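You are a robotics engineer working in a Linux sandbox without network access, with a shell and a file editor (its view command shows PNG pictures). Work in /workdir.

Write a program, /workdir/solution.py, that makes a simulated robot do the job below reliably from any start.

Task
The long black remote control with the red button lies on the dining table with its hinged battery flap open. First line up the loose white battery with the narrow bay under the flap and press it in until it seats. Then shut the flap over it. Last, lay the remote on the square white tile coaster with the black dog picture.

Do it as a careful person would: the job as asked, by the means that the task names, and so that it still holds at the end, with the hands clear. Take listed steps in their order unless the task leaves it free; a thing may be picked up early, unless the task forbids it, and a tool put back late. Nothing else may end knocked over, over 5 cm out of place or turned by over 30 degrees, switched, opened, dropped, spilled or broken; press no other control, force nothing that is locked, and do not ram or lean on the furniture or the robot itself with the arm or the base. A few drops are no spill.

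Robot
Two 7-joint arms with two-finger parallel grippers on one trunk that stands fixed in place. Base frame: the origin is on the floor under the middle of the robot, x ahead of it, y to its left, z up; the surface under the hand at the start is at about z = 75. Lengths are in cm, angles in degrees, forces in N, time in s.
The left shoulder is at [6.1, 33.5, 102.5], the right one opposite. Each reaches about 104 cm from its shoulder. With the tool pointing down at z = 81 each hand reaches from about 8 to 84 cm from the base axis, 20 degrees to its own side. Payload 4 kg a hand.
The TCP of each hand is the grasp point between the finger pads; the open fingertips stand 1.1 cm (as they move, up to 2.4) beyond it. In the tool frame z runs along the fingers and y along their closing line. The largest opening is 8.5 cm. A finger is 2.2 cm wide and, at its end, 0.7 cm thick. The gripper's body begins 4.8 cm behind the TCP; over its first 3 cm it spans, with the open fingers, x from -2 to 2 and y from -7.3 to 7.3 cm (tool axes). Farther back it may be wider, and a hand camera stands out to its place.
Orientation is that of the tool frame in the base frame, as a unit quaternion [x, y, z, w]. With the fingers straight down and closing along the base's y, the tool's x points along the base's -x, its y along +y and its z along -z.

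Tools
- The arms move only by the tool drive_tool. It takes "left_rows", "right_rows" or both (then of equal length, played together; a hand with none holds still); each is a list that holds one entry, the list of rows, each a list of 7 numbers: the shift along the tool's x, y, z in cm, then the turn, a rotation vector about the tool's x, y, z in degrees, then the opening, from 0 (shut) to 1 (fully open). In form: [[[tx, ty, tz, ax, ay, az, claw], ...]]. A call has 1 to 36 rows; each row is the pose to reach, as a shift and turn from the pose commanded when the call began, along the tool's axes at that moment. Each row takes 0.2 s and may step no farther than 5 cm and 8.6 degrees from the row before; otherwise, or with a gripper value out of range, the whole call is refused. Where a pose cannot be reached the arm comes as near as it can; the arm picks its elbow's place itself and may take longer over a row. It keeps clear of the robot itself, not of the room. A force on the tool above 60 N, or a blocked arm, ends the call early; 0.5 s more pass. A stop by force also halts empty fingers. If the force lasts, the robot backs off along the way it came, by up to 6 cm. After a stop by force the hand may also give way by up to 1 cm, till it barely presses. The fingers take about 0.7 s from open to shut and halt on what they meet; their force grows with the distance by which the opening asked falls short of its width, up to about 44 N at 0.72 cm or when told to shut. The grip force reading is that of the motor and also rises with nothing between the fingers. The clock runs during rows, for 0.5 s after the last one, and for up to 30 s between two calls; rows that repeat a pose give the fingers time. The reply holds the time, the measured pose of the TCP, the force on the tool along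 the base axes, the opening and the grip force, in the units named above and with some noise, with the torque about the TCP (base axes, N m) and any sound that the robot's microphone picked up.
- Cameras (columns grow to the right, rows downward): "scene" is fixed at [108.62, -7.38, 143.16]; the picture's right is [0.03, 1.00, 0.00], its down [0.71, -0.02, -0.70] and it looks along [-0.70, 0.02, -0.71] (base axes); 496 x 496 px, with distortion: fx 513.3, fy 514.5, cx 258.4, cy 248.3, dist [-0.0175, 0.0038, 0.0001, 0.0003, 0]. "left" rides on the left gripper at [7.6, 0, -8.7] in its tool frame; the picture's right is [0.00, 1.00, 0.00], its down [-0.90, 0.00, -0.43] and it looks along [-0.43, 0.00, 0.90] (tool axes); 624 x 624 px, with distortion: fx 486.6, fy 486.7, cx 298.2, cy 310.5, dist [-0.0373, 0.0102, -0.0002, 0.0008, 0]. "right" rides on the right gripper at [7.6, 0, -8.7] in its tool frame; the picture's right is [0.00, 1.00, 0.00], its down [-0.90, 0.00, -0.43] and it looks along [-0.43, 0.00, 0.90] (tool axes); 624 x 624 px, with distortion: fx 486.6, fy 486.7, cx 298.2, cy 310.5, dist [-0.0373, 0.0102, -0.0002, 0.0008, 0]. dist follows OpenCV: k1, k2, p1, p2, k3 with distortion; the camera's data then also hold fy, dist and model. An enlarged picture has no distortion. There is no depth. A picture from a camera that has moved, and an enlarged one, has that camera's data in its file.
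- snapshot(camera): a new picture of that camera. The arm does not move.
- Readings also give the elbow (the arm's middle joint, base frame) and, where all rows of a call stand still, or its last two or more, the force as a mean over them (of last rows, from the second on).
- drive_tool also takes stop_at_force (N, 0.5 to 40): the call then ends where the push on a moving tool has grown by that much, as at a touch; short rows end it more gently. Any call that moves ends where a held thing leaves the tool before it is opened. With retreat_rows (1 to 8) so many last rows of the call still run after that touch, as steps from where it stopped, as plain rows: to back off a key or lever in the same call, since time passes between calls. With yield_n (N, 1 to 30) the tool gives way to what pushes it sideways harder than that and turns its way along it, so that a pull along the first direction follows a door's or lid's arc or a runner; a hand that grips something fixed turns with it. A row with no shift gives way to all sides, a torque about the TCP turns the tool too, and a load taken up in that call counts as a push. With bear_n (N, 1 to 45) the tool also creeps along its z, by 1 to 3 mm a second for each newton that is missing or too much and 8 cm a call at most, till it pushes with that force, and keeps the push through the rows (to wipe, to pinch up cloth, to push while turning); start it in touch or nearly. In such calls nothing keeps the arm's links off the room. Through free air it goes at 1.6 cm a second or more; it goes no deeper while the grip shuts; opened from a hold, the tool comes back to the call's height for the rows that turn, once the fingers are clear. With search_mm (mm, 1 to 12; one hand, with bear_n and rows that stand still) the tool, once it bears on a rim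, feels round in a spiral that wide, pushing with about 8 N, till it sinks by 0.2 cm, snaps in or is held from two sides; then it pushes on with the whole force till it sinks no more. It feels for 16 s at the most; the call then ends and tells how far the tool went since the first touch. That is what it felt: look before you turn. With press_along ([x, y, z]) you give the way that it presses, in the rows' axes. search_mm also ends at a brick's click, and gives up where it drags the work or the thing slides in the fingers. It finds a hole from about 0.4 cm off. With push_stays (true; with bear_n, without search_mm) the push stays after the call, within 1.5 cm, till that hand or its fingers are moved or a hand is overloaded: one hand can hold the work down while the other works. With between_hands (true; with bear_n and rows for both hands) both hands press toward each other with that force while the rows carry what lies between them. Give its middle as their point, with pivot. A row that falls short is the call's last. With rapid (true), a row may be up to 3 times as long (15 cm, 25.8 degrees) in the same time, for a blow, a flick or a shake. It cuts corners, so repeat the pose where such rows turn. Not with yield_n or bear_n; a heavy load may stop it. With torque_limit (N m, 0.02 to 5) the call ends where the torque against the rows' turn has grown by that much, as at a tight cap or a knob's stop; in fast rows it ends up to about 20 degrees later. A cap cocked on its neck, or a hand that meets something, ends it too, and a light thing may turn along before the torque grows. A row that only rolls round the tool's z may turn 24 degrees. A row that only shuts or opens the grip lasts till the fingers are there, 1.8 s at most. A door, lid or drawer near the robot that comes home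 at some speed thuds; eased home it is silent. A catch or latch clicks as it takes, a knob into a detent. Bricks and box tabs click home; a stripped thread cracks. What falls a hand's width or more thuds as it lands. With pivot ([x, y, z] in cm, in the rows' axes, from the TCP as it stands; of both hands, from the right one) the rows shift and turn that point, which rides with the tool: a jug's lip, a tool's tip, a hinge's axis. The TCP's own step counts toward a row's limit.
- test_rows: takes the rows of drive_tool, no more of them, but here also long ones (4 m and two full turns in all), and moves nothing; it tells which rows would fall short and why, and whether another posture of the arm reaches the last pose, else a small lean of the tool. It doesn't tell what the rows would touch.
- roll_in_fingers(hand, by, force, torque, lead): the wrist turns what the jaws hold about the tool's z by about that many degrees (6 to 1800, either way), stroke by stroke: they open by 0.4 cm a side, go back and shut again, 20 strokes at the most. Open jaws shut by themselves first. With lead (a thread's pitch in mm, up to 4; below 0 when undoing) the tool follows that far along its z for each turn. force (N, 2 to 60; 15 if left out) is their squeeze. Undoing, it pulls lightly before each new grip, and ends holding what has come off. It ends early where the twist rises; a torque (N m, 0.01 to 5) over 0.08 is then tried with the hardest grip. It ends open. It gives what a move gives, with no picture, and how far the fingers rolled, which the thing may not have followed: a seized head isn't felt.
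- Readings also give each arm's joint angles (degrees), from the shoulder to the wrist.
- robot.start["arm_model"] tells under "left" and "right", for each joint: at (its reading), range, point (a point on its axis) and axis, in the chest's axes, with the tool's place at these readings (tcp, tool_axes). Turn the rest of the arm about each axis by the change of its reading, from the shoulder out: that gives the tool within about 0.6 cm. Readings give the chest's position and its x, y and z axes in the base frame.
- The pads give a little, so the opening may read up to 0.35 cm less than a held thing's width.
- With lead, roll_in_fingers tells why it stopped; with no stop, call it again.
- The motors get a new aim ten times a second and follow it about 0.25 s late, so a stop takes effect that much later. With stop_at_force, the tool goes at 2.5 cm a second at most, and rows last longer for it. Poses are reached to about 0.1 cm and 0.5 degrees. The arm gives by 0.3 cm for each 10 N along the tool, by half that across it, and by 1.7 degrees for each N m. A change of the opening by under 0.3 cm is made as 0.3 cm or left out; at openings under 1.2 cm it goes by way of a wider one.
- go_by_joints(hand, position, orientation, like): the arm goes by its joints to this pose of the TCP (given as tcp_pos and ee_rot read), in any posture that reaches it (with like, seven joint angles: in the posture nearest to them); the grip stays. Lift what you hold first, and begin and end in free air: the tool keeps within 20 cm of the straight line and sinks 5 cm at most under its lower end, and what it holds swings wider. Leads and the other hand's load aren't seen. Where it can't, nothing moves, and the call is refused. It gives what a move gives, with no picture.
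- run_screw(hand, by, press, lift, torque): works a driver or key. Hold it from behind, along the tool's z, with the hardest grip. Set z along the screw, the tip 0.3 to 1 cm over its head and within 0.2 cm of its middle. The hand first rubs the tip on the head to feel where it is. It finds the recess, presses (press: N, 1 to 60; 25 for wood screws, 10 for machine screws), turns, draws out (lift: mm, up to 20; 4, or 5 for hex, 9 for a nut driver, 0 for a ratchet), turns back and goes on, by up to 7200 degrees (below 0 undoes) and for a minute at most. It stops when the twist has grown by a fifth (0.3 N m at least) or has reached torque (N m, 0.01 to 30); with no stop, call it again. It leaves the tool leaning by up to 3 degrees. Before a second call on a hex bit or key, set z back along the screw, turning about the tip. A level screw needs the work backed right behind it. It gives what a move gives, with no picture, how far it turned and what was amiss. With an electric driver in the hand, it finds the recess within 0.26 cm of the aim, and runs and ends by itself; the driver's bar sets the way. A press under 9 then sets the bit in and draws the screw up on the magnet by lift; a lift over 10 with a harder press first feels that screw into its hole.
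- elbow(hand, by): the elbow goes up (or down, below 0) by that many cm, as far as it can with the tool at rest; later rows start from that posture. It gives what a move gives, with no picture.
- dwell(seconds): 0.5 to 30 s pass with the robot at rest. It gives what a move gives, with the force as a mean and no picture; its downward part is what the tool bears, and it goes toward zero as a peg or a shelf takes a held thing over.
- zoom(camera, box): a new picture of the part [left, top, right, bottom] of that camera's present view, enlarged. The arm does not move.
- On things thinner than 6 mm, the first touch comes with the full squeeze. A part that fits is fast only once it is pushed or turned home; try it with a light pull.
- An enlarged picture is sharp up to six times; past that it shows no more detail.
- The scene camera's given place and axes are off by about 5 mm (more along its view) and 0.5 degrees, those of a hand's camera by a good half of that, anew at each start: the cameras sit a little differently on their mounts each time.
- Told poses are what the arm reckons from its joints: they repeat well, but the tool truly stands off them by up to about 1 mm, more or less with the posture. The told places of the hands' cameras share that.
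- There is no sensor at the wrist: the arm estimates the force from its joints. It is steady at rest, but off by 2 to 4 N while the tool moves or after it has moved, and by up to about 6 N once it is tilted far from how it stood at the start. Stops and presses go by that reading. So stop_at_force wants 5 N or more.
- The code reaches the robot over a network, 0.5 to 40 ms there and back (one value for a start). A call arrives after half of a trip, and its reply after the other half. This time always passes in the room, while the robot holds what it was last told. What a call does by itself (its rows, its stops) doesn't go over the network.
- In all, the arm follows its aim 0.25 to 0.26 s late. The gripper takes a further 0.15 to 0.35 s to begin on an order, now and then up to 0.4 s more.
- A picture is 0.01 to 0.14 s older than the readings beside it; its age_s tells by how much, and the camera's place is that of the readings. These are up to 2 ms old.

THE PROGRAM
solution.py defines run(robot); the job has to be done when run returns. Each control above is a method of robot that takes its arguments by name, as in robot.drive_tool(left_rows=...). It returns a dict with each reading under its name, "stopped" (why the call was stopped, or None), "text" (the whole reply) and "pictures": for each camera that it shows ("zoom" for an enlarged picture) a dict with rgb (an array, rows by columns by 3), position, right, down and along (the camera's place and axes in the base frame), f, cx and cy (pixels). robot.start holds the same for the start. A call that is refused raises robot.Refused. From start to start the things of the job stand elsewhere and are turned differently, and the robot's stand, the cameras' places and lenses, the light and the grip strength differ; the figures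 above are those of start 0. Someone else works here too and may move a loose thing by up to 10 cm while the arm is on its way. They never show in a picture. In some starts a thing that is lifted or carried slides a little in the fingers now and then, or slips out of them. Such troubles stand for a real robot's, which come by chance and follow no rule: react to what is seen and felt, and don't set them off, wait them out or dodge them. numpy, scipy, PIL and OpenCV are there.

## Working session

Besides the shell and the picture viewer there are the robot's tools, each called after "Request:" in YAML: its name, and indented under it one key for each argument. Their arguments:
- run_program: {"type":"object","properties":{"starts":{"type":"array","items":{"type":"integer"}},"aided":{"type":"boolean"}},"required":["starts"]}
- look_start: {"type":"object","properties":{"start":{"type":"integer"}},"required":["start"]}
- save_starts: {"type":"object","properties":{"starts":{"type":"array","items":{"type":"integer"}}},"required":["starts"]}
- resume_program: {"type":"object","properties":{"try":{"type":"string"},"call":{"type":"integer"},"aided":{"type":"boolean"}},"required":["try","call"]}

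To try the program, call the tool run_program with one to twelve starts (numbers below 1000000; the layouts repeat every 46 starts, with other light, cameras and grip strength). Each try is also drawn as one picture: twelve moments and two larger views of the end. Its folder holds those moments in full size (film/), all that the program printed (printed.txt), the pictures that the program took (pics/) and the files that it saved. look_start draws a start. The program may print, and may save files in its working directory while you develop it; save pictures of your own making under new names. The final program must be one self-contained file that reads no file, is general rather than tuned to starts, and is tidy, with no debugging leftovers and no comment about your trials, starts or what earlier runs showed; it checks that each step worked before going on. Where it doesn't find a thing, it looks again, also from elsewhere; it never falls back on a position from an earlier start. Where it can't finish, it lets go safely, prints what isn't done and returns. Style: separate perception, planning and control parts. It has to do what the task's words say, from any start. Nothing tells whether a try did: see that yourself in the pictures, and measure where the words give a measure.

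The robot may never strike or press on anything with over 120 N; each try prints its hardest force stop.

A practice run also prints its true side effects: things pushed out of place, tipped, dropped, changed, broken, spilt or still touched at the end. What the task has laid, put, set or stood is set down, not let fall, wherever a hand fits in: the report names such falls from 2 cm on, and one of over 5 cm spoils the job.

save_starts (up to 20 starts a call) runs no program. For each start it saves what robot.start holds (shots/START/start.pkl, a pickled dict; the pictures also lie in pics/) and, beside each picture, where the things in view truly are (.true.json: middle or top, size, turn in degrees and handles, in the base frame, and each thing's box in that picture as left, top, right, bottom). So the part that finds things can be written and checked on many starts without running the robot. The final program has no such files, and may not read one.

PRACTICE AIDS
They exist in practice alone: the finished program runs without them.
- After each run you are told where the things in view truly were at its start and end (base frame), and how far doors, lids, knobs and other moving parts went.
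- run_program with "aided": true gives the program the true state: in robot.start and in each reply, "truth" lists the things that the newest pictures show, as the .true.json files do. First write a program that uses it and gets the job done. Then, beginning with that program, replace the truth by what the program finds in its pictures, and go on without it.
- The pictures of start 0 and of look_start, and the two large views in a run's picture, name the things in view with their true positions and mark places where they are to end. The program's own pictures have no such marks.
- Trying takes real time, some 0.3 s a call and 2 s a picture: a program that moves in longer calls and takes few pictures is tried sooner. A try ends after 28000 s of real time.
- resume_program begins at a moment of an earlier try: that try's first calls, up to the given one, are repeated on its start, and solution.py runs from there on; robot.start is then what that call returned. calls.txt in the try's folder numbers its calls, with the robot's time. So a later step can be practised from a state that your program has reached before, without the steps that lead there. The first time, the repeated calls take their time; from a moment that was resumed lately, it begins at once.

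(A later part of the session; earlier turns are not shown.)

```bash
cd /workdir && cut -c1-260 runs/014_start9/log.txt | head -150
```

```text
  t=5.4 r n=24 {} p=[55.37, -20.55, 110.03] err=[-0.01  0.03 -0.02] 0.2 F=[0.7, -0.1, -1.9] gap=8.53 g=0.0 tip=33.72 j=[-33, 19, -49, 87, -3, 58, 39] 
  t=8.2 r n=11 {} p=[55.03, -18.05, 115.01] err=[ 0.03 -0.05  0.01] 0.4 F=[-0.7, -0.8, -0.8] gap=8.53 g=0.1 tip=38.65 j=[0, 4, -28, 95, 25, 48, -39] 
  look 3 right {'ontrol': ([59.0, -3.5, 76.0], 146.0, 0), 'y flap': 118.0, 'oaster': ([56.1, -37.4, 75.4], 30.0, 0), 'attery': ([68.1, 20.0, 75.7], 180.0, 0)} [ 7.67 -0.07 -8.75]
  t=13.6 r n=24 {} p=[53.97, -36.25, 104.96] err=[-0.12  0.02  0.  ] 0.3 F=[0.2, -0.1, -0.1] gap=8.53 g=0.0 tip=28.71 j=[-19, 20, -6, 83, -14, 72, -102] 
  t=15.1 r n=5 {} p=[53.97, -38.0, 103.98] err=[-0.03  0.   -0.02] 0.4 F=[1.1, -0.6, -2.0] gap=8.53 g=0.0 tip=27.70 j=[-23, 18, -5, 90, -21, 64, -104] 
  look 4 right {'ontrol': ([59.0, -3.5, 76.0], 146.0, 0), 'y flap': 118.0, 'oaster': ([56.1, -37.4, 75.4], 30.0, 0), 'attery': ([68.1, 20.0, 75.7], 180.0, 0)} [ 7.57  0.04 -8.78]
  t=20.4 l n=24 {} p=[51.85, 17.1, 112.24] err=[-0.01  0.05  0.02] 0.4 F=[0.1, -3.3, 0.4] gap=8.53 g=0.2 tip=35.92 j=[-9, 9, -19, 90, -17, 61, 46] 
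  t=23.2 l n=11 {} p=[55.05, 17.97, 114.97] err=[ 0.05 -0.03 -0.03] 0.4 F=[-1.2, -0.1, -0.6] gap=8.53 g=0.1 tip=38.57 j=[21, 4, -6, 96, 23, 48, -37] 
  look 5 left {'ontrol': ([59.0, -3.5, 76.0], 146.0, 0), 'y flap': 118.0, 'oaster': ([56.1, -37.4, 75.4], 30.0, 0), 'attery': ([68.1, 20.0, 75.7], 180.0, 0)} [ 7.58 -0.09 -8.62]
  t=28.6 l n=24 {} p=[53.97, 36.28, 104.98] err=[-0.12  0.02  0.03] 0.3 F=[-2.3, -1.2, 2.0] gap=8.53 g=0.0 tip=28.72 j=[-5, 20, 14, 84, -22, 75, -96] 
  t=30.1 l n=5 {} p=[54.05, 37.99, 103.98] err=[ 0.05 -0.01 -0.02] 0.2 F=[1.5, -2.1, 1.1] gap=8.53 g=0.1 tip=27.71 j=[-8, 18, 15, 91, -28, 67, -98] 
  look 6 left {'ontrol': ([59.0, -3.5, 76.0], 146.0, 0), 'y flap': 118.0, 'oaster': ([56.1, -37.4, 75.4], 30.0, 0), 'attery': ([68.1, 20.0, 75.7], 180.0, 0)} [ 7.74  0.07 -8.6 ]
    read_scene R[58.99, -3.21, 146.44, 118.3, 0.0] B[68.15, 19.96, 0.37, 0.0] C[56.15, -37.5, 29.87] views [3, 4, 5, 6, 7]
PLAN left ('battery', 0, 0, 0) None [[68.2, 20.0, 86.8]]
  t=41.4 l n=24 {} p=[68.14, 19.97, 96.0] err=[-0.01  0.01  0.  ] 0.4 F=[0.3, -1.4, 1.5] gap=2.85 g=0.1 tip=18.65 j=[10, 50, -6, 46, 4, 84, -14] 
  t=42.9 l n=5 {} p=[68.09, 19.92, 86.79] err=[-0.06 -0.04 -0.03] 0.4 F=[1.2, -2.0, 1.2] gap=2.85 g=0.1 tip=9.44 j=[10, 53, -5, 55, 4, 71, -14] 
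  look 8 left {'ontrol': ([59.0, -3.5, 76.0], 146.0, 0), 'y flap': 118.0, 'oaster': ([56.1, -37.4, 75.4], 30.0, 0), 'attery': ([68.1, 20.0, 75.7], 180.0, 0)} [ 7.63 -0.1  -8.61]
    refind_battery 8 B[68.05, 19.95, 0.04, 0.0] m0.97 s1.00
  look 10 left {'ontrol': ([59.0, -3.5, 76.0], 146.0, 0), 'y flap': 118.0, 'oaster': ([56.1, -37.4, 75.4], 30.0, 0), 'attery': ([68.1, 20.0, 75.7], 180.0, 0)} [ 7.63 -0.1  -8.62]
    refind_battery 10 B[68.05, 19.94, 0.08, 0.0] m0.97 s1.00
    nub_contrast 0.117
## Putting the battery into the bay with the left hand.
PLAN left ('battery', 180, 0, 0) None [[68.1, 19.9, 77.8], [68.1, 19.9, 80.8], [66.0, 12.1, 80.9], [63.9, 4.3, 80.9], [63.9, 4.3, 80.9], [62.7, 2.4, 78.1]]
  t=44.3 l n=3 {} p=[68.11, 19.9, 86.81] err=[ 0.06 -0.04 -0.01] 0.4 F=[-1.4, -1.0, 1.1] gap=2.85 g=0.1 tip=9.47 j=[10, 54, -5, 55, 4, 72, -14] 
  look 11 left {'ontrol': ([59.0, -3.5, 76.0], 146.0, 0), 'y flap': 118.0, 'oaster': ([56.1, -37.4, 75.4], 30.0, 0), 'attery': ([68.1, 20.0, 75.7], 180.0, 0)} [ 7.65 -0.13 -8.59]
    refind_battery 11 B[68.07, 19.93, -179.99, 0.0] m0.97 s1.00
  t=46.4 l n=8 {} p=[68.1, 19.97, 80.37] err=[0.03 0.04 0.05] 0.4 F=[1.0, -1.0, 1.3] gap=2.85 g=0.2 tip=3.02 j=[10, 57, -5, 60, 5, 63, -14] 
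  look 12 left {'ontrol': ([59.0, -3.5, 76.0], 146.0, 0), 'y flap': 118.0, 'oaster': ([56.1, -37.4, 75.4], 30.0, 0), 'attery': ([68.1, 20.0, 75.7], 180.0, 0)} [ 7.64 -0.12 -8.59]
    refind_battery 12 B[68.03, 19.92, -180.01, 0.0] m0.97 s1.00
  t=49.2 l n=11 {'stop_at_force': 8} p=[68.0, 19.95, 77.81] err=[-0.03  0.03 -0.01] 0.5 F=[0.1, -0.3, 1.8] gap=2.85 g=0.0 tip=0.46 j=[10, 59, -5, 61, 5, 60, -15] 
  t=51.1 l n=9 {'stop_at_force': 6} p=[67.98, 19.96, 77.39] err=[-0.02  0.01  0.58] 0.1 F=[-1.1, -0.6, 3.6] gap=2.85 g=0.1 tip=0.04 j=[10, 59, -5, 61, 5, 60, -15] ["stopped in row 7 (left hand): the force on the tool changed by as much as was asked; the comman
  t=52.2 l n=3 {} p=[68.06, 19.9, 77.8] err=[ 0.03 -0.02 -0.06] 0.3 F=[-0.8, -0.6, 2.4] gap=2.85 g=0.0 tip=0.45 j=[10, 59, -5, 60, 4, 61, -14] 
  t=53.7 l n=2 {} p=[68.05, 19.9, 77.79] err=[-0.01  0.   -0.01] 0.0 F=[-0.8, -0.6, 2.4] gap=1.4 g=21.9 tip=0.36 j=[10, 59, -5, 60, 4, 61, -14] 
  t=54.9 l n=20 {} p=[67.84, 19.05, 80.82] err=[ 3.89 14.8  -0.13] 34.9 F=[-0.5, -1.1, 1.4] gap=0.0 g=18.1 tip=3.39 j=[10, 57, -5, 60, 5, 64, -13] ['stopped in row 4 (left hand): the held thing left the tool; the commanded pose is now the measured one']
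## Trouble: the thing slipped out of the fingers.
  t=58.4 l n=15 {'stop_at_force': 15} p=[67.86, 19.12, 86.86] err=[0.03 0.03 0.04] 0.2 F=[-1.0, -1.8, 3.2] gap=0.0 g=17.9 tip=9.43 j=[10, 53, -6, 56, 4, 71, -13] 
  t=59.9 l n=5 {} p=[67.85, 19.1, 96.0] err=[-0.01 -0.02  0.  ] 0.1 F=[1.1, -2.3, 0.8] gap=0.0 g=17.6 tip=18.57 j=[10, 50, -5, 46, 4, 84, -12] 
  t=62.2 l n=9 {} p=[55.02, 17.91, 114.99] err=[ 0.02 -0.09 -0.01] 0.1 F=[1.4, -2.3, -0.3] gap=8.53 g=0.1 tip=38.63 j=[23, 4, -4, 96, 22, 48, -37] 
  look 13 left {'ontrol': ([59.0, -3.5, 76.0], 146.0, 0), 'y flap': 118.0, 'oaster': ([56.1, -37.4, 75.4], 30.0, 0), 'attery': ([68.1, 20.2, 75.7], -180.0, 17)} [ 7.6  -0.09 -8.61]
  t=67.6 l n=24 {} p=[54.04, 37.17, 104.56] err=[-0.01  0.08  0.06] 0.3 F=[-0.2, -1.8, 0.4] gap=8.53 g=0.0 tip=28.30 j=[-5, 19, 17, 87, -25, 72, -96] 
  t=68.9 l n=4 {} p=[54.05, 38.0, 103.96] err=[ 0.05  0.   -0.04] 0.2 F=[0.1, -0.8, 1.4] gap=8.53 g=0.1 tip=27.70 j=[-6, 18, 17, 91, -29, 68, -97] 
  look 14 left {'ontrol': ([59.0, -3.5, 76.0], 146.0, 0), 'y flap': 118.0, 'oaster': ([56.1, -37.4, 75.4], 30.0, 0), 'attery': ([68.1, 20.2, 75.7], -180.0, 17)} [ 7.75  0.05 -8.61]
  t=74.2 r n=24 {} p=[54.93, -19.74, 114.03] err=[ 0.02 -0.   -0.01] 0.3 F=[0.2, -3.1, -1.2] gap=8.53 g=0.1 tip=37.68 j=[8, 9, -22, 89, 28, 60, -50] 
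  t=75.8 r n=5 {} p=[55.04, -17.99, 115.07] err=[0.04 0.01 0.07] 0.3 F=[-1.3, -3.5, -2.3] gap=8.53 g=0.0 tip=38.71 j=[6, 4, -23, 95, 25, 49, -39] 
  look 15 right {'ontrol': ([59.0, -3.5, 76.0], 146.0, 0), 'y flap': 118.0, 'oaster': ([56.1, -37.4, 75.4], 30.0, 0), 'attery': ([68.1, 20.2, 75.7], -180.0, 17)} [ 7.65 -0.08 -8.77]
  t=81.1 r n=24 {} p=[54.13, -37.1, 104.35] err=[ 0.08 -0.01 -0.15] 0.3 F=[0.9, -0.7, -1.1] gap=8.53 g=0.0 tip=28.09 j=[-21, 20, -6, 86, -18, 69, -103] 
  t=82.4 r n=4 {} p=[53.97, -38.03, 104.07] err=[-0.03 -0.03  0.07] 0.3 F=[0.2, -0.5, -1.0] gap=8.53 g=0.0 tip=27.80 j=[-23, 18, -5, 90, -21, 65, -104] 
  look 16 right {'ontrol': ([59.0, -3.5, 76.0], 146.0, 0), 'y flap': 118.0, 'oaster': ([56.1, -37.4, 75.4], 30.0, 0), 'attery': ([68.1, 20.2, 75.7], -180.0, 17)} [ 7.58  0.07 -8.73]
    read_scene R[58.98, -3.27, 146.45, 118.45, 0.0] B[68.12, 20.19, 0.88, 0.0] C[56.04, -37.17, 29.96] views [13, 14, 15, 16, 17]
## Putting the battery into the bay with the left hand.
PLAN left ('battery', 180, 0, 0) None [[68.1, 19.9, 77.8], [68.1, 19.9, 80.8], [66.0, 12.1, 80.9], [63.9, 4.2, 80.9], [63.9, 4.2, 80.9], [62.7, 2.4, 78.1]]
  t=93.6 l n=24 {} p=[68.02, 19.9, 96.04] err=[-0.03 -0.04  0.04] 0.3 F=[-1.1, -0.5, 2.9] gap=2.76 g=0.1 tip=18.68 j=[10, 50, -4, 45, 3, 85, -13] 
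  t=95.1 l n=5 {} p=[68.06, 19.92, 86.81] err=[ 0.01 -0.02 -0.01] 0.4 F=[1.2, -1.9, 2.5] gap=2.76 g=0.0 tip=9.45 j=[10, 53, -4, 55, 3, 72, -13] 
  look 18 left {'ontrol': ([59.0, -3.5, 76.0], 146.0, 0), 'y flap': 118.0, 'oaster': ([56.1, -37.4, 75.4], 30.0, 0), 'attery': ([68.1, 20.2, 75.7], -180.0, 17)} [ 7.63 -0.08 -8.59]
    refind_battery 18 B[68.05, 20.17, -179.64, 0.0] m0.97 s1.00
  t=97.3 l n=8 {} p=[68.04, 20.16, 80.28] err=[-0.01 -0.01 -0.04] 0.3 F=[2.0, -0.5, 3.7] gap=2.76 g=0.0 tip=2.92 j=[10, 57, -5, 60, 5, 63, -15] 
  look 19 left {'ontrol': ([59.0, -3.5, 76.0], 146.0, 0), 'y flap': 118.0, 'oaster': ([56.1, -37.4, 75.4], 30.0, 0), 'attery': ([68.1, 20.2, 75.7], -180.0, 17)} [ 7.65 -0.12 -8.6 ]
    refind_battery 19 B[68.08, 20.14, -179.6, 0.0] m0.97 s1.00
  t=100.0 l n=11 {'stop_at_force': 8} p=[68.11, 20.12, 77.85] err=[ 0.03 -0.02  0.03] 0.3 F=[-0.1, -0.4, 1.5] gap=2.76 g=0.0 tip=0.49 j=[10, 59, -5, 61, 5, 60, -15] 
  t=102.1 l n=9 {'stop_at_force': 6} p=[68.12, 20.12, 77.39] err=[0.01 0.   0.54] 0.0 F=[1.0, -0.4, 1.8] gap=2.76 g=0.1 tip=0.03 j=[10, 59, -5, 61, 5, 60, -15] ["stopped in row 8 (left hand): the force on the tool changed by as much as was asked; the commanded
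  t=103.2 l n=3 {} p=[68.13, 20.1, 77.83] err=[ 0.05 -0.04 -0.02] 0.4 F=[0.2, -1.4, 3.5] gap=2.76 g=0.0 tip=0.47 j=[9, 59, -5, 60, 5, 61, -15] 
  t=104.5 l n=2 {} p=[68.12, 20.1, 77.81] err=[-0.01  0.   -0.02] 0.0 F=[0.3, -1.5, 3.6] gap=1.4 g=21.7 tip=0.38 j=[9, 59, -5, 60, 5, 61, -15] 
  t=106.2 l n=20 {} p=[67.01, 15.91, 80.91] err=[ 3.08 11.71 -0.04] 27.9 F=[1.5, -0.1, 1.0] gap=0.0 g=17.3 tip=3.45 j=[10, 57, -9, 60, 4, 63, -9] ['stopped in row 7 (left hand): the held thing left the tool; the commanded pose is now the measured one']
## Trouble: the thing slipped out of the fingers.
  t=109.6 l n=14 {'stop_at_force': 15} p=[67.1, 16.22, 86.89] err=[ 0.03 -0.03 -0.01] 0.0 F=[0.6, -0.1, 0.2] gap=0.0 g=18.1 tip=9.43 j=[10, 53, -9, 56, 4, 71, -8] 
  t=111.1 l n=5 {} p=[67.07, 16.29, 96.05] err=[-0.03  0.07  0.05] 0.1 F=[0.7, -0.2, 1.3] gap=0.0 g=17.8 tip=18.59 j=[10, 50, -9, 46, 3, 84, -8] 
  t=113.6 l n=10 {} p=[55.01, 17.95, 114.96] err=[ 0.01 -0.05 -0.04] 0.3 F=[-1.1, -0.7, 0.4] gap=8.53 g=0.0 tip=38.60 j=[21, 4, -5, 96, 22, 48, -36] 
  look 20 left {'ontrol': ([59.0, -3.5, 76.0], 146.0, 0), 'y flap': 118.0, 'oaster': ([56.1, -37.4, 75.4], 30.0, 0), 'attery': ([67.5, 18.0, 75.7], 176.0, 10)} [ 7.6  -0.12 -8.59]
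  t=118.9 l n=24 {} p=[54.09, 36.3, 104.98] err=[0.   0.04 0.03] 0.3 F=[0.5, -1.9, 1.7] gap=8.53 g=0.2 tip=28.72 j=[-5, 20, 14, 84, -22, 74, -95] 
  t=120.4 l n=5 {} p=[53.99, 38.01, 104.03] err=[-0.01  0.01  0.03] 0.3 F=[0.5, 0.1, 0.4] gap=8.53 g=0.1 tip=27.77 j=[-7, 18, 16, 90, -28, 68, -98] 
  look 21 left {'ontrol': ([59.0, -3.5, 76.0], 146.0, 0), 'y flap': 118.0, 'oaster': ([56.1, -37.4, 75.4], 30.0, 0), 'attery': ([67.5, 18.0, 75.7], 176.0, 10)} [ 7.75  0.06 -8.64]
  t=125.8 r n=24 {} p=[54.95, -18.88, 114.51] err=[-0.    0.03  0.01] 0.2 F=[2.1, -2.6, -3.5] gap=8.53 g=0.0 tip=38.16 j=[7, 6, -23, 92, 27, 54, -46] 
  t=127.1 r n=4 {} p=[55.01, -18.01, 115.01] err=[ 0.01 -0.01  0.01] 0.3 F=[-0.2, -3.0, -1.5] gap=8.53 g=0.0 tip=38.64 j=[5, 4, -23, 96, 24, 48, -38] 
  look 22 right {'ontrol': ([59.0, -3.5, 76.0], 146.0, 0), 'y flap': 118.0, 'oaster': ([56.1, -37.4, 75.4], 30.0, 0), 'attery': ([67.5, 18.0, 75.7], 176.0, 10)} [ 7.67 -0.04 -8.75]
  t=132.4 r n=24 {} p=[54.04, -36.27, 105.02] err=[-0.05 -0.01  0.06] 0.4 F=[1.5, 0.8, -1.4] gap=8.53 g=0.0 tip=28.78 j=[-18, 20, -5, 83, -15, 72, -102] 
  t=133.9 r n=5 {} p=[53.99, -38.08, 103.95] err=[-0.01 -0.08 -0.05] 0.1 F=[-0.2, -0.7, -0.5] gap=8.53 g=0.1 tip=27.68 j=[-22, 18, -4, 90, -21, 65, -103] 
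  look 23 right {'ontrol': ([59.0, -3.5, 76.0], 146.0, 0), 'y flap': 118.0, 'oaster': ([56.1, -37.4, 75.4], 30.0, 0), 'attery': ([67.5, 18.0, 75.7], 176.0, 10)} [ 7.58  0.03 -8.74]
    read_scene R[58.98, -3.23, 146.46, 118.51, 0.0] B[67.58, 18.01, 176.55, 0.0] C[56.03, -37.13, 29.89] views [20, 21, 22, 23, 24]
PLAN left ('battery', 180, 20, 0) None [[63.7, 18.2, 86.4]]
  t=144.9 l n=24 {} p=[63.24, 19.15, 96.46] err=[-0.    0.01  0.09] 0.2 F=[-1.1, -0.8, -0.2] gap=2.79 g=0.1 tip=19.02 j=[11, 31, -8, 84, 14, 49, -28] 
  t=146.6 l n=6 {} p=[63.78, 18.17, 86.36] err=[ 0.1  -0.07 -0.05] 0.3 F=[0.6, -1.4, 2.4] gap=2.79 g=0.1 tip=8.93 j=[12, 38, -7, 93, 17, 31, -27] 
  look 25 left {'ontrol': ([59.0, -3.5, 76.0], 146.0, 0), 'y flap': 118.0, 'oaster': ([56.1, -37.4, 75.4], 30.0, 0), 'attery': ([67.5, 18.0, 75.7], 176.0, 10)} [ 7.62 -0.1  -8.57]
    refind_battery 25 B[67.52, 18.0, 176.24, 0.0] m0.97 s1.00
  look 27 left {'ontrol': ([59.0, -3.5, 76.0], 146.0, 0), 'y flap': 118.0, 'oaster': ([56.1, -37.4, 75.4], 30.0, 0), 'attery': ([67.5, 18.0, 75.7], 176.0, 10)} [ 7.63 -0.1  -8.56]
    refind_battery 27 B[67.51, 17.99, 176.28, 0.0] m0.97 s1.00
    nub_contrast 0.737
## Moving the remote control with the left hand.
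PLAN left ('body', 3.0, 90, 0) R[59.0, 1.0, 225.0, 118.51, 0.0] [[57.3, -5.7, 76.9], [57.3, -5.7, 79.4], [59.2, -3.4, 79.4], [61.1, -1.1, 79.4], [61.1, -1.1, 76.9]]
  t=148.7 l n=5 {} p=[63.69, 18.22, 96.08] err=[-0.09  0.05  0.08] 0.1 F=[-1.1, -1.6, 1.4] gap=2.79 g=0.1 tip=18.65 j=[11, 30, -10, 86, 14, 45, -23] 
  t=154.0 l n=24 {} p=[57.27, -5.74, 85.84] err=[-0.06 -0.01 -0.08] 0.3 F=[-0.1, -0.4, 1.6] gap=8.53 g=0.0 tip=9.74 j=[24, 60, -36, 52, 32, 76, 71] 
  look 28 left {'ontrol': ([59.0, -3.5, 76.0], 146.0, 0), 'y flap': 118.0, 'oaster': ([56.1, -37.4, 75.4], 30.0, 0), 'attery': ([67.5, 18.0, 75.7], 176.0, 10)} [ 7.55  0.04 -8.59]
    refind_remote 28 R[59.11, -3.44, 146.48, 117.18, 0.0] m0.81 s1.00
  t=156.0 l n=7 {} p=[57.5, -5.95, 80.9] err=[ 0.05 -0.01 -0.02] 0.3 F=[0.4, -0.6, 1.6] gap=8.53 g=0.0 tip=4.79 j=[24, 63, -35, 54, 33, 71, 70] 
  look 29 left {'ontrol': ([59.0, -3.5, 76.0], 146.0, 0), 'y flap': 118.0, 'oaster': ([56.1, -37.4, 75.4], 30.0, 0), 'attery': ([67.5, 18.0, 75.7], 176.0, 10)} [ 7.53  0.05 -8.57]
    refind_remote 29 R[59.13, -3.39, 146.37, 113.8, 0.0] m0.53 s0.73
## Trouble: the remote control is not where it was.
  t=159.6 l n=15 {'stop_at_force': 15} p=[57.48, -5.94, 86.95] err=[-0.04  0.01  0.05] 0.0 F=[-0.2, -0.6, 0.7] gap=8.53 g=0.1 tip=10.84 j=[24, 59, -36, 50, 31, 78, 71] 
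  t=161.1 l n=5 {} p=[57.45, -5.92, 96.01] err=[-0.03  0.02  0.01] 0.0 F=[-0.4, 1.2, 1.7] gap=8.53 g=0.1 tip=19.90 j=[27, 56, -36, 40, 29, 90, 75] 
  t=166.2 l n=23 {} p=[54.99, 18.05, 115.01] err=[-0.01  0.05  0.01] 0.4 F=[0.7, -2.0, 1.8] gap=8.53 g=0.0 tip=38.63 j=[5, 4, -22, 96, 24, 48, -38] 
  look 30 left {'ontrol': ([59.0, -3.5, 76.0], 146.0, 0), 'y flap': 118.0, 'oaster': ([56.1, -37.4, 75.4], 30.0, 0), 'attery': ([67.5, 18.0, 75.7], 176.0, 10)} [ 7.57 -0.08 -8.6 ]
  t=171.5 l n=24 {} p=[54.1, 36.29, 104.93] err=[ 0.01  0.02 -0.03] 0.4 F=[-0.8, 0.0, 0.5] gap=8.53 g=0.0 tip=28.68 j=[-17, 21, -4, 83, -15, 73, -101] 
  t=173.0 l n=5 {} p=[54.02, 38.02, 104.01] err=[0.02 0.02 0.01] 0.1 F=[0.1, -1.1, 1.9] gap=8.53 g=0.1 tip=27.74 j=[-21, 18, -2, 90, -22, 65, -103] 
  look 31 left {'ontrol': ([59.0, -3.5, 76.0], 146.0, 0), 'y flap': 118.0, 'oaster': ([56.1, -37.4, 75.4], 30.0, 0), 'attery': ([67.5, 18.0, 75.7], 176.0, 10)} [ 7.73  0.03 -8.62]
  t=178.4 r n=24 {} p=[54.81, -19.6, 114.15] err=[-0.1   0.15  0.11] 0.3 F=[0.2, -4.3, -2.9] gap=8.53 g=0.1 tip=37.80 j=[7, 8, -23, 90, 28, 59, -50] 
  t=179.9 r n=5 {} p=[55.02, -18.08, 114.92] err=[ 0.02 -0.08 -0.08] 0.2 F=[-0.9, -3.9, -1.6] gap=8.53 g=0.1 tip=38.56 j=[4, 4, -24, 96, 25, 48, -39] 
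  look 32 right {'ontrol': ([59.0, -3.5, 76.0], 146.0, 0), 'y flap': 118.0, 'oaster': ([56.1, -37.4, 75.4], 30.0, 0), 'attery': ([67.5, 18.0, 75.7], 176.0, 10)} [ 7.7  -0.04 -8.76]
  t=185.2 r n=24 {} p=[54.07, -36.3, 104.96] err=[-0.02 -0.03  0.01] 0.3 F=[0.5, -1.5, -0.7] gap=8.53 g=0.0 tip=28.70 j=[-19, 21, -7, 83, -14, 73, -102] 
  t=186.7 r n=5 {} p=[54.0, -38.01, 104.03] err=[ 0.   -0.01  0.03] 0.3 F=[1.8, -3.0, -1.5] gap=8.53 g=0.1 tip=27.74 j=[-23, 18, -6, 90, -21, 64, -104] 
  look 33 right {'ontrol': ([59.0, -3.5, 76.0], 146.0, 0), 'y flap': 118.0, 'oaster': ([56.1, -37.4, 75.4], 30.0, 0), 'attery': ([67.5, 18.0, 75.7], 176.0, 10)} [ 7.58  0.04 -8.76]
    read_scene R[58.95, -3.22, 146.44, 118.83, 0.0] B[67.58, 18.02, 176.57, 0.0] C[56.0, -37.11, 29.9] views [30, 31, 32, 33, 34]
## Moving the remote control with the right hand.
PLAN right ('body', 3.0, -90, 0) R[63.0, -3.0, 210.0, 118.83, 0.0] [[57.3, -5.7, 76.9], [57.3, -5.7, 79.4], [60.9, -5.7, 79.4], [64.5, -5.6, 79.4], [64.5, -5.6, 76.9]]
  t=196.7 r n=24 {} p=[56.31, -14.61, 98.23] err=[-0.07  0.02  0.01] 0.3 F=[2.8, -2.6, -1.4] gap=8.53 g=0.0 tip=22.04 j=[5, 42, -30, 63, 16, 86, -26] 
  t=199.8 r n=13 {} p=[57.3, -5.75, 85.89] err=[ 0.01 -0.03 -0.03] 0.1 F=[1.3, -1.2, 0.7] gap=8.53 g=0.1 tip=9.78 j=[10, 52, -38, 71, 32, 68, 7] 
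  look 35 right {'ontrol': ([59.0, -3.5, 76.0], 146.0, 0), 'y flap': 118.0, 'oaster': ([56.1, -37.4, 75.4], 30.0, 0), 'attery': ([67.5, 18.0, 75.7], 176.0, 10)} [ 7.7  -0.05 -8.77]
    refind_remote 35 R[59.05, -3.43, 146.18, 116.95, 0.0] m0.92 s0.78
  t=201.7 r n=7 {} p=[57.45, -5.93, 80.95] err=[ 0.07 -0.    0.03] 0.3 F=[2.6, -0.2, 0.1] gap=8.53 g=0.1 tip=4.84 j=[10, 56, -36, 73, 34, 62, 6] 
  look 36 right {'ontrol': ([59.0, -3.5, 76.0], 146.0, 0), 'y flap': 118.0, 'oaster': ([56.1, -37.4, 75.4], 30.0, 0), 'attery': ([67.5, 18.0, 75.7], 176.0, 10)} [ 7.67 -0.04 -8.78]
    refind_remote 36 R[59.09, -3.45, 146.27, 116.56, 0.0] m0.65 s0.75
  t=204.9 r n=13 {'stop_at_force': 8} p=[57.44, -5.93, 76.9] err=[ 0.02  0.02 -0.02] 0.3 F=[1.8, -0.5, 0.4] gap=8.53 g=0.0 tip=0.79 j=[11, 59, -34, 75, 35, 57, 5] 
  t=206.9 r n=2 {} p=[57.45, -5.94, 76.94] err=[ 0.01 -0.01  0.04] 0.0 F=[1.4, -0.5, -0.1] gap=7.19 g=21.5 tip=0.36 j=[11, 59, -34, 75, 35, 57, 5] 
  t=211.6 r n=21 {} p=[64.48, -5.63, 79.4] err=[-0.02 -0.03 -0.02] 0.2 F=[0.9, -2.2, -2.2] gap=7.19 g=21.5 tip=2.82 j=[8, 68, -48, 55, 46, 73, 72] 
  t=216.5 r n=24 {'stop_at_force': 9} p=[64.56, -5.58, 76.95] err=[0.08 0.05 0.81] 0.0 F=[1.8, 0.2, 0.1] gap=7.19 g=21.6 tip=0.37 j=[8, 69, -47, 56, 47, 71, 72] ["stopped in row 22 (right hand): the force on the tool changed by as much as was asked; the comman
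  t=217.8 r n=2 {} p=[64.56, -5.58, 76.95] err=[0. 0. 0.] 0.0 F=[2.1, 0.0, -0.4] gap=8.53 g=0.2 tip=0.84 j=[8, 69, -47, 56, 47, 71, 72] 
  t=219.9 r n=8 {} p=[64.51, -5.58, 79.96] err=[-0.05  0.01  0.01] 0.0 F=[0.7, -0.1, -1.8] gap=8.53 g=0.0 tip=3.85 j=[8, 67, -48, 55, 45, 74, 72] 
  t=222.0 r n=8 {} p=[64.44, -5.59, 85.92] err=[-0.06  0.   -0.04] 0.0 F=[1.8, -0.8, -1.6] gap=8.53 g=0.1 tip=9.81 j=[9, 63, -49, 51, 43, 80, 74] 
  t=223.5 r n=5 {} p=[64.36, -5.54, 96.05] err=[-0.08  0.05  0.05] 0.0 F=[1.2, -2.5, -0.2] gap=8.53 g=0.0 tip=19.94 j=[12, 59, -51, 40, 42, 93, 78] 
  t=228.6 r n=23 {} p=[54.93, -18.04, 114.93] err=[-0.07 -0.04 -0.07] 0.4 F=[0.2, -2.1, -0.1] gap=8.53 g=0.1 tip=38.56 j=[-10, 5, -39, 96, 28, 49, -41] 
  look 37 right {'ontrol': ([63.1, -3.1, 76.0], -150.0, 0), 'y flap': 118.0, 'oaster': ([56.1, -37.4, 75.4], 30.0, 0), 'attery': ([67.5, 18.0, 75.7], 176.0, 10)} [ 7.68 -0.06 -8.76]
  t=233.9 r n=24 {} p=[54.08, -36.32, 104.97] err=[-0.   -0.06  0.02] 0.4 F=[-1.3, 0.3, -0.9] gap=8.53 g=0.2 tip=28.71 j=[-28, 22, -21, 82, -8, 72, -107] 
  t=235.5 r n=5 {} p=[54.02, -37.95, 104.0] err=[0.02 0.05 0.  ] 0.3 F=[0.3, 0.1, -0.5] gap=8.53 g=0.0 tip=27.71 j=[-33, 19, -19, 90, -15, 63, -109] 
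  look 38 right {'ontrol': ([63.1, -3.1, 76.0], -150.0, 0), 'y flap': 118.0, 'oaster': ([56.1, -37.4, 75.4], 30.0, 0), 'attery': ([67.5, 18.0, 75.7], 176.0, 10)} [ 7.59  0.06 -8.78]
  t=240.8 l n=24 {} p=[54.87, 19.76, 114.13] err=[-0.04  0.02  0.09] 0.2 F=[-0.1, -0.8, 0.1] gap=8.53 g=0.1 tip=37.79 j=[10, 8, -20, 90, 27, 59, -49] 
  t=242.3 l n=5 {} p=[55.01, 17.95, 114.97] err=[ 0.01 -0.05 -0.03] 0.3 F=[-0.9, -1.2, 0.0] gap=8.53 g=0.1 tip=38.60 j=[7, 4, -21, 96, 25, 48, -39] 
  look 39 left {'ontrol': ([63.1, -3.1, 76.0], -150.0, 0), 'y flap': 118.0, 'oaster': ([56.1, -37.4, 75.4], 30.0, 0), 'attery': ([67.5, 18.0, 75.7], 176.0, 10)} [ 7.56 -0.07 -8.57]
  t=247.7 l n=24 {} p=[54.06, 36.32, 104.95] err=[-0.03  0.06 -0.  ] 0.4 F=[-0.3, -2.0, 5.1] gap=8.53 g=0.1 tip=28.69 j=[-16, 20, -2, 83, -16, 73, -101] 
  t=249.2 l n=5 {} p=[54.01, 37.99, 104.0] err=[ 0.01 -0.01  0.  ] 0.4 F=[-0.2, -1.7, 0.9] gap=8.53 g=0.1 tip=27.72 j=[-20, 18, -1, 90, -23, 65, -102] 
  look 40 left {'ontrol': ([63.1, -3.1, 76.0], -150.0, 0), 'y flap': 118.0, 'oaster': ([56.1, -37.4, 75.4], 30.0, 0), 'attery': ([67.5, 18.0, 75.7], 176.0, 10)} [ 7.75  0.07 -8.63]
    read_scene R[63.13, -3.09, 210.63, 116.05, 0.0] B[67.59, 18.04, 176.48, 0.0] C[56.02, -37.14, 29.9] views [37, 38, 39, 40, 41]
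## Putting the battery into the bay with the left hand.
PLAN left ('battery', 0, 0, 0) None [[67.5, 18.0, 77.8], [67.5, 18.0, 80.8], [63.0, 11.3, 80.9], [58.6, 4.6, 80.9], [58.6, 4.6, 80.9], [59.7, 2.7, 78.1]]
  t=259.3 l n=24 {} p=[67.53, 17.98, 95.94] err=[ 0.02 -0.01 -0.06] 0.3 F=[-0.4, -0.9, 0.7] gap=2.79 g=0.2 tip=18.58 j=[6, 52, -22, 45, 18, 86, -18] 
  t=260.9 l n=5 {} p=[67.51, 17.94, 86.79] err=[ 0.   -0.05 -0.03] 0.4 F=[0.9, -0.3, 1.3] gap=2.79 g=0.1 tip=9.43 j=[5, 54, -21, 56, 18, 72, -20] 
  look 42 left {'ontrol': ([63.1, -3.1, 76.0], -150.0, 0), 'y flap': 118.0, 'oaster': ([56.1, -37.4, 75.4], 30.0, 0), 'attery': ([67.5, 18.0, 75.7], 176.0, 10)} [ 7.61 -0.1  -8.57]
    refind_battery 42 B[67.52, 18.02, -3.77, 0.0] m0.97 s1.00
  t=263.0 l n=8 {} p=[67.46, 18.07, 80.35] err=[-0.06  0.05  0.03] 0.4 F=[0.5, 0.4, 1.7] gap=2.79 g=0.1 tip=2.99 j=[5, 59, -20, 59, 19, 65, -20] 
  look 43 left {'ontrol': ([63.1, -3.1, 76.0], -150.0, 0), 'y flap': 118.0, 'oaster': ([56.1, -37.4, 75.4], 30.0, 0), 'attery': ([67.5, 18.0, 75.7], 176.0, 10)} [ 7.65 -0.08 -8.61]
    refind_battery 43 B[67.52, 18.02, -3.82, 0.0] m0.97 s1.00
  t=265.7 l n=11 {'stop_at_force': 8} p=[67.52, 18.0, 77.8] err=[-0.   -0.02 -0.02] 0.3 F=[-0.2, -1.3, 1.0] gap=2.79 g=0.1 tip=0.44 j=[5, 61, -20, 60, 20, 62, -22] 
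  t=267.6 l n=9 {'stop_at_force': 6} p=[67.54, 17.99, 77.38] err=[ 0.02 -0.01  0.58] 0.0 F=[0.8, -0.4, 2.3] gap=2.79 g=0.0 tip=0.02 j=[5, 61, -20, 60, 20, 62, -22] ["stopped in row 7 (left hand): the force on the tool changed by as much as was asked; the comma
```

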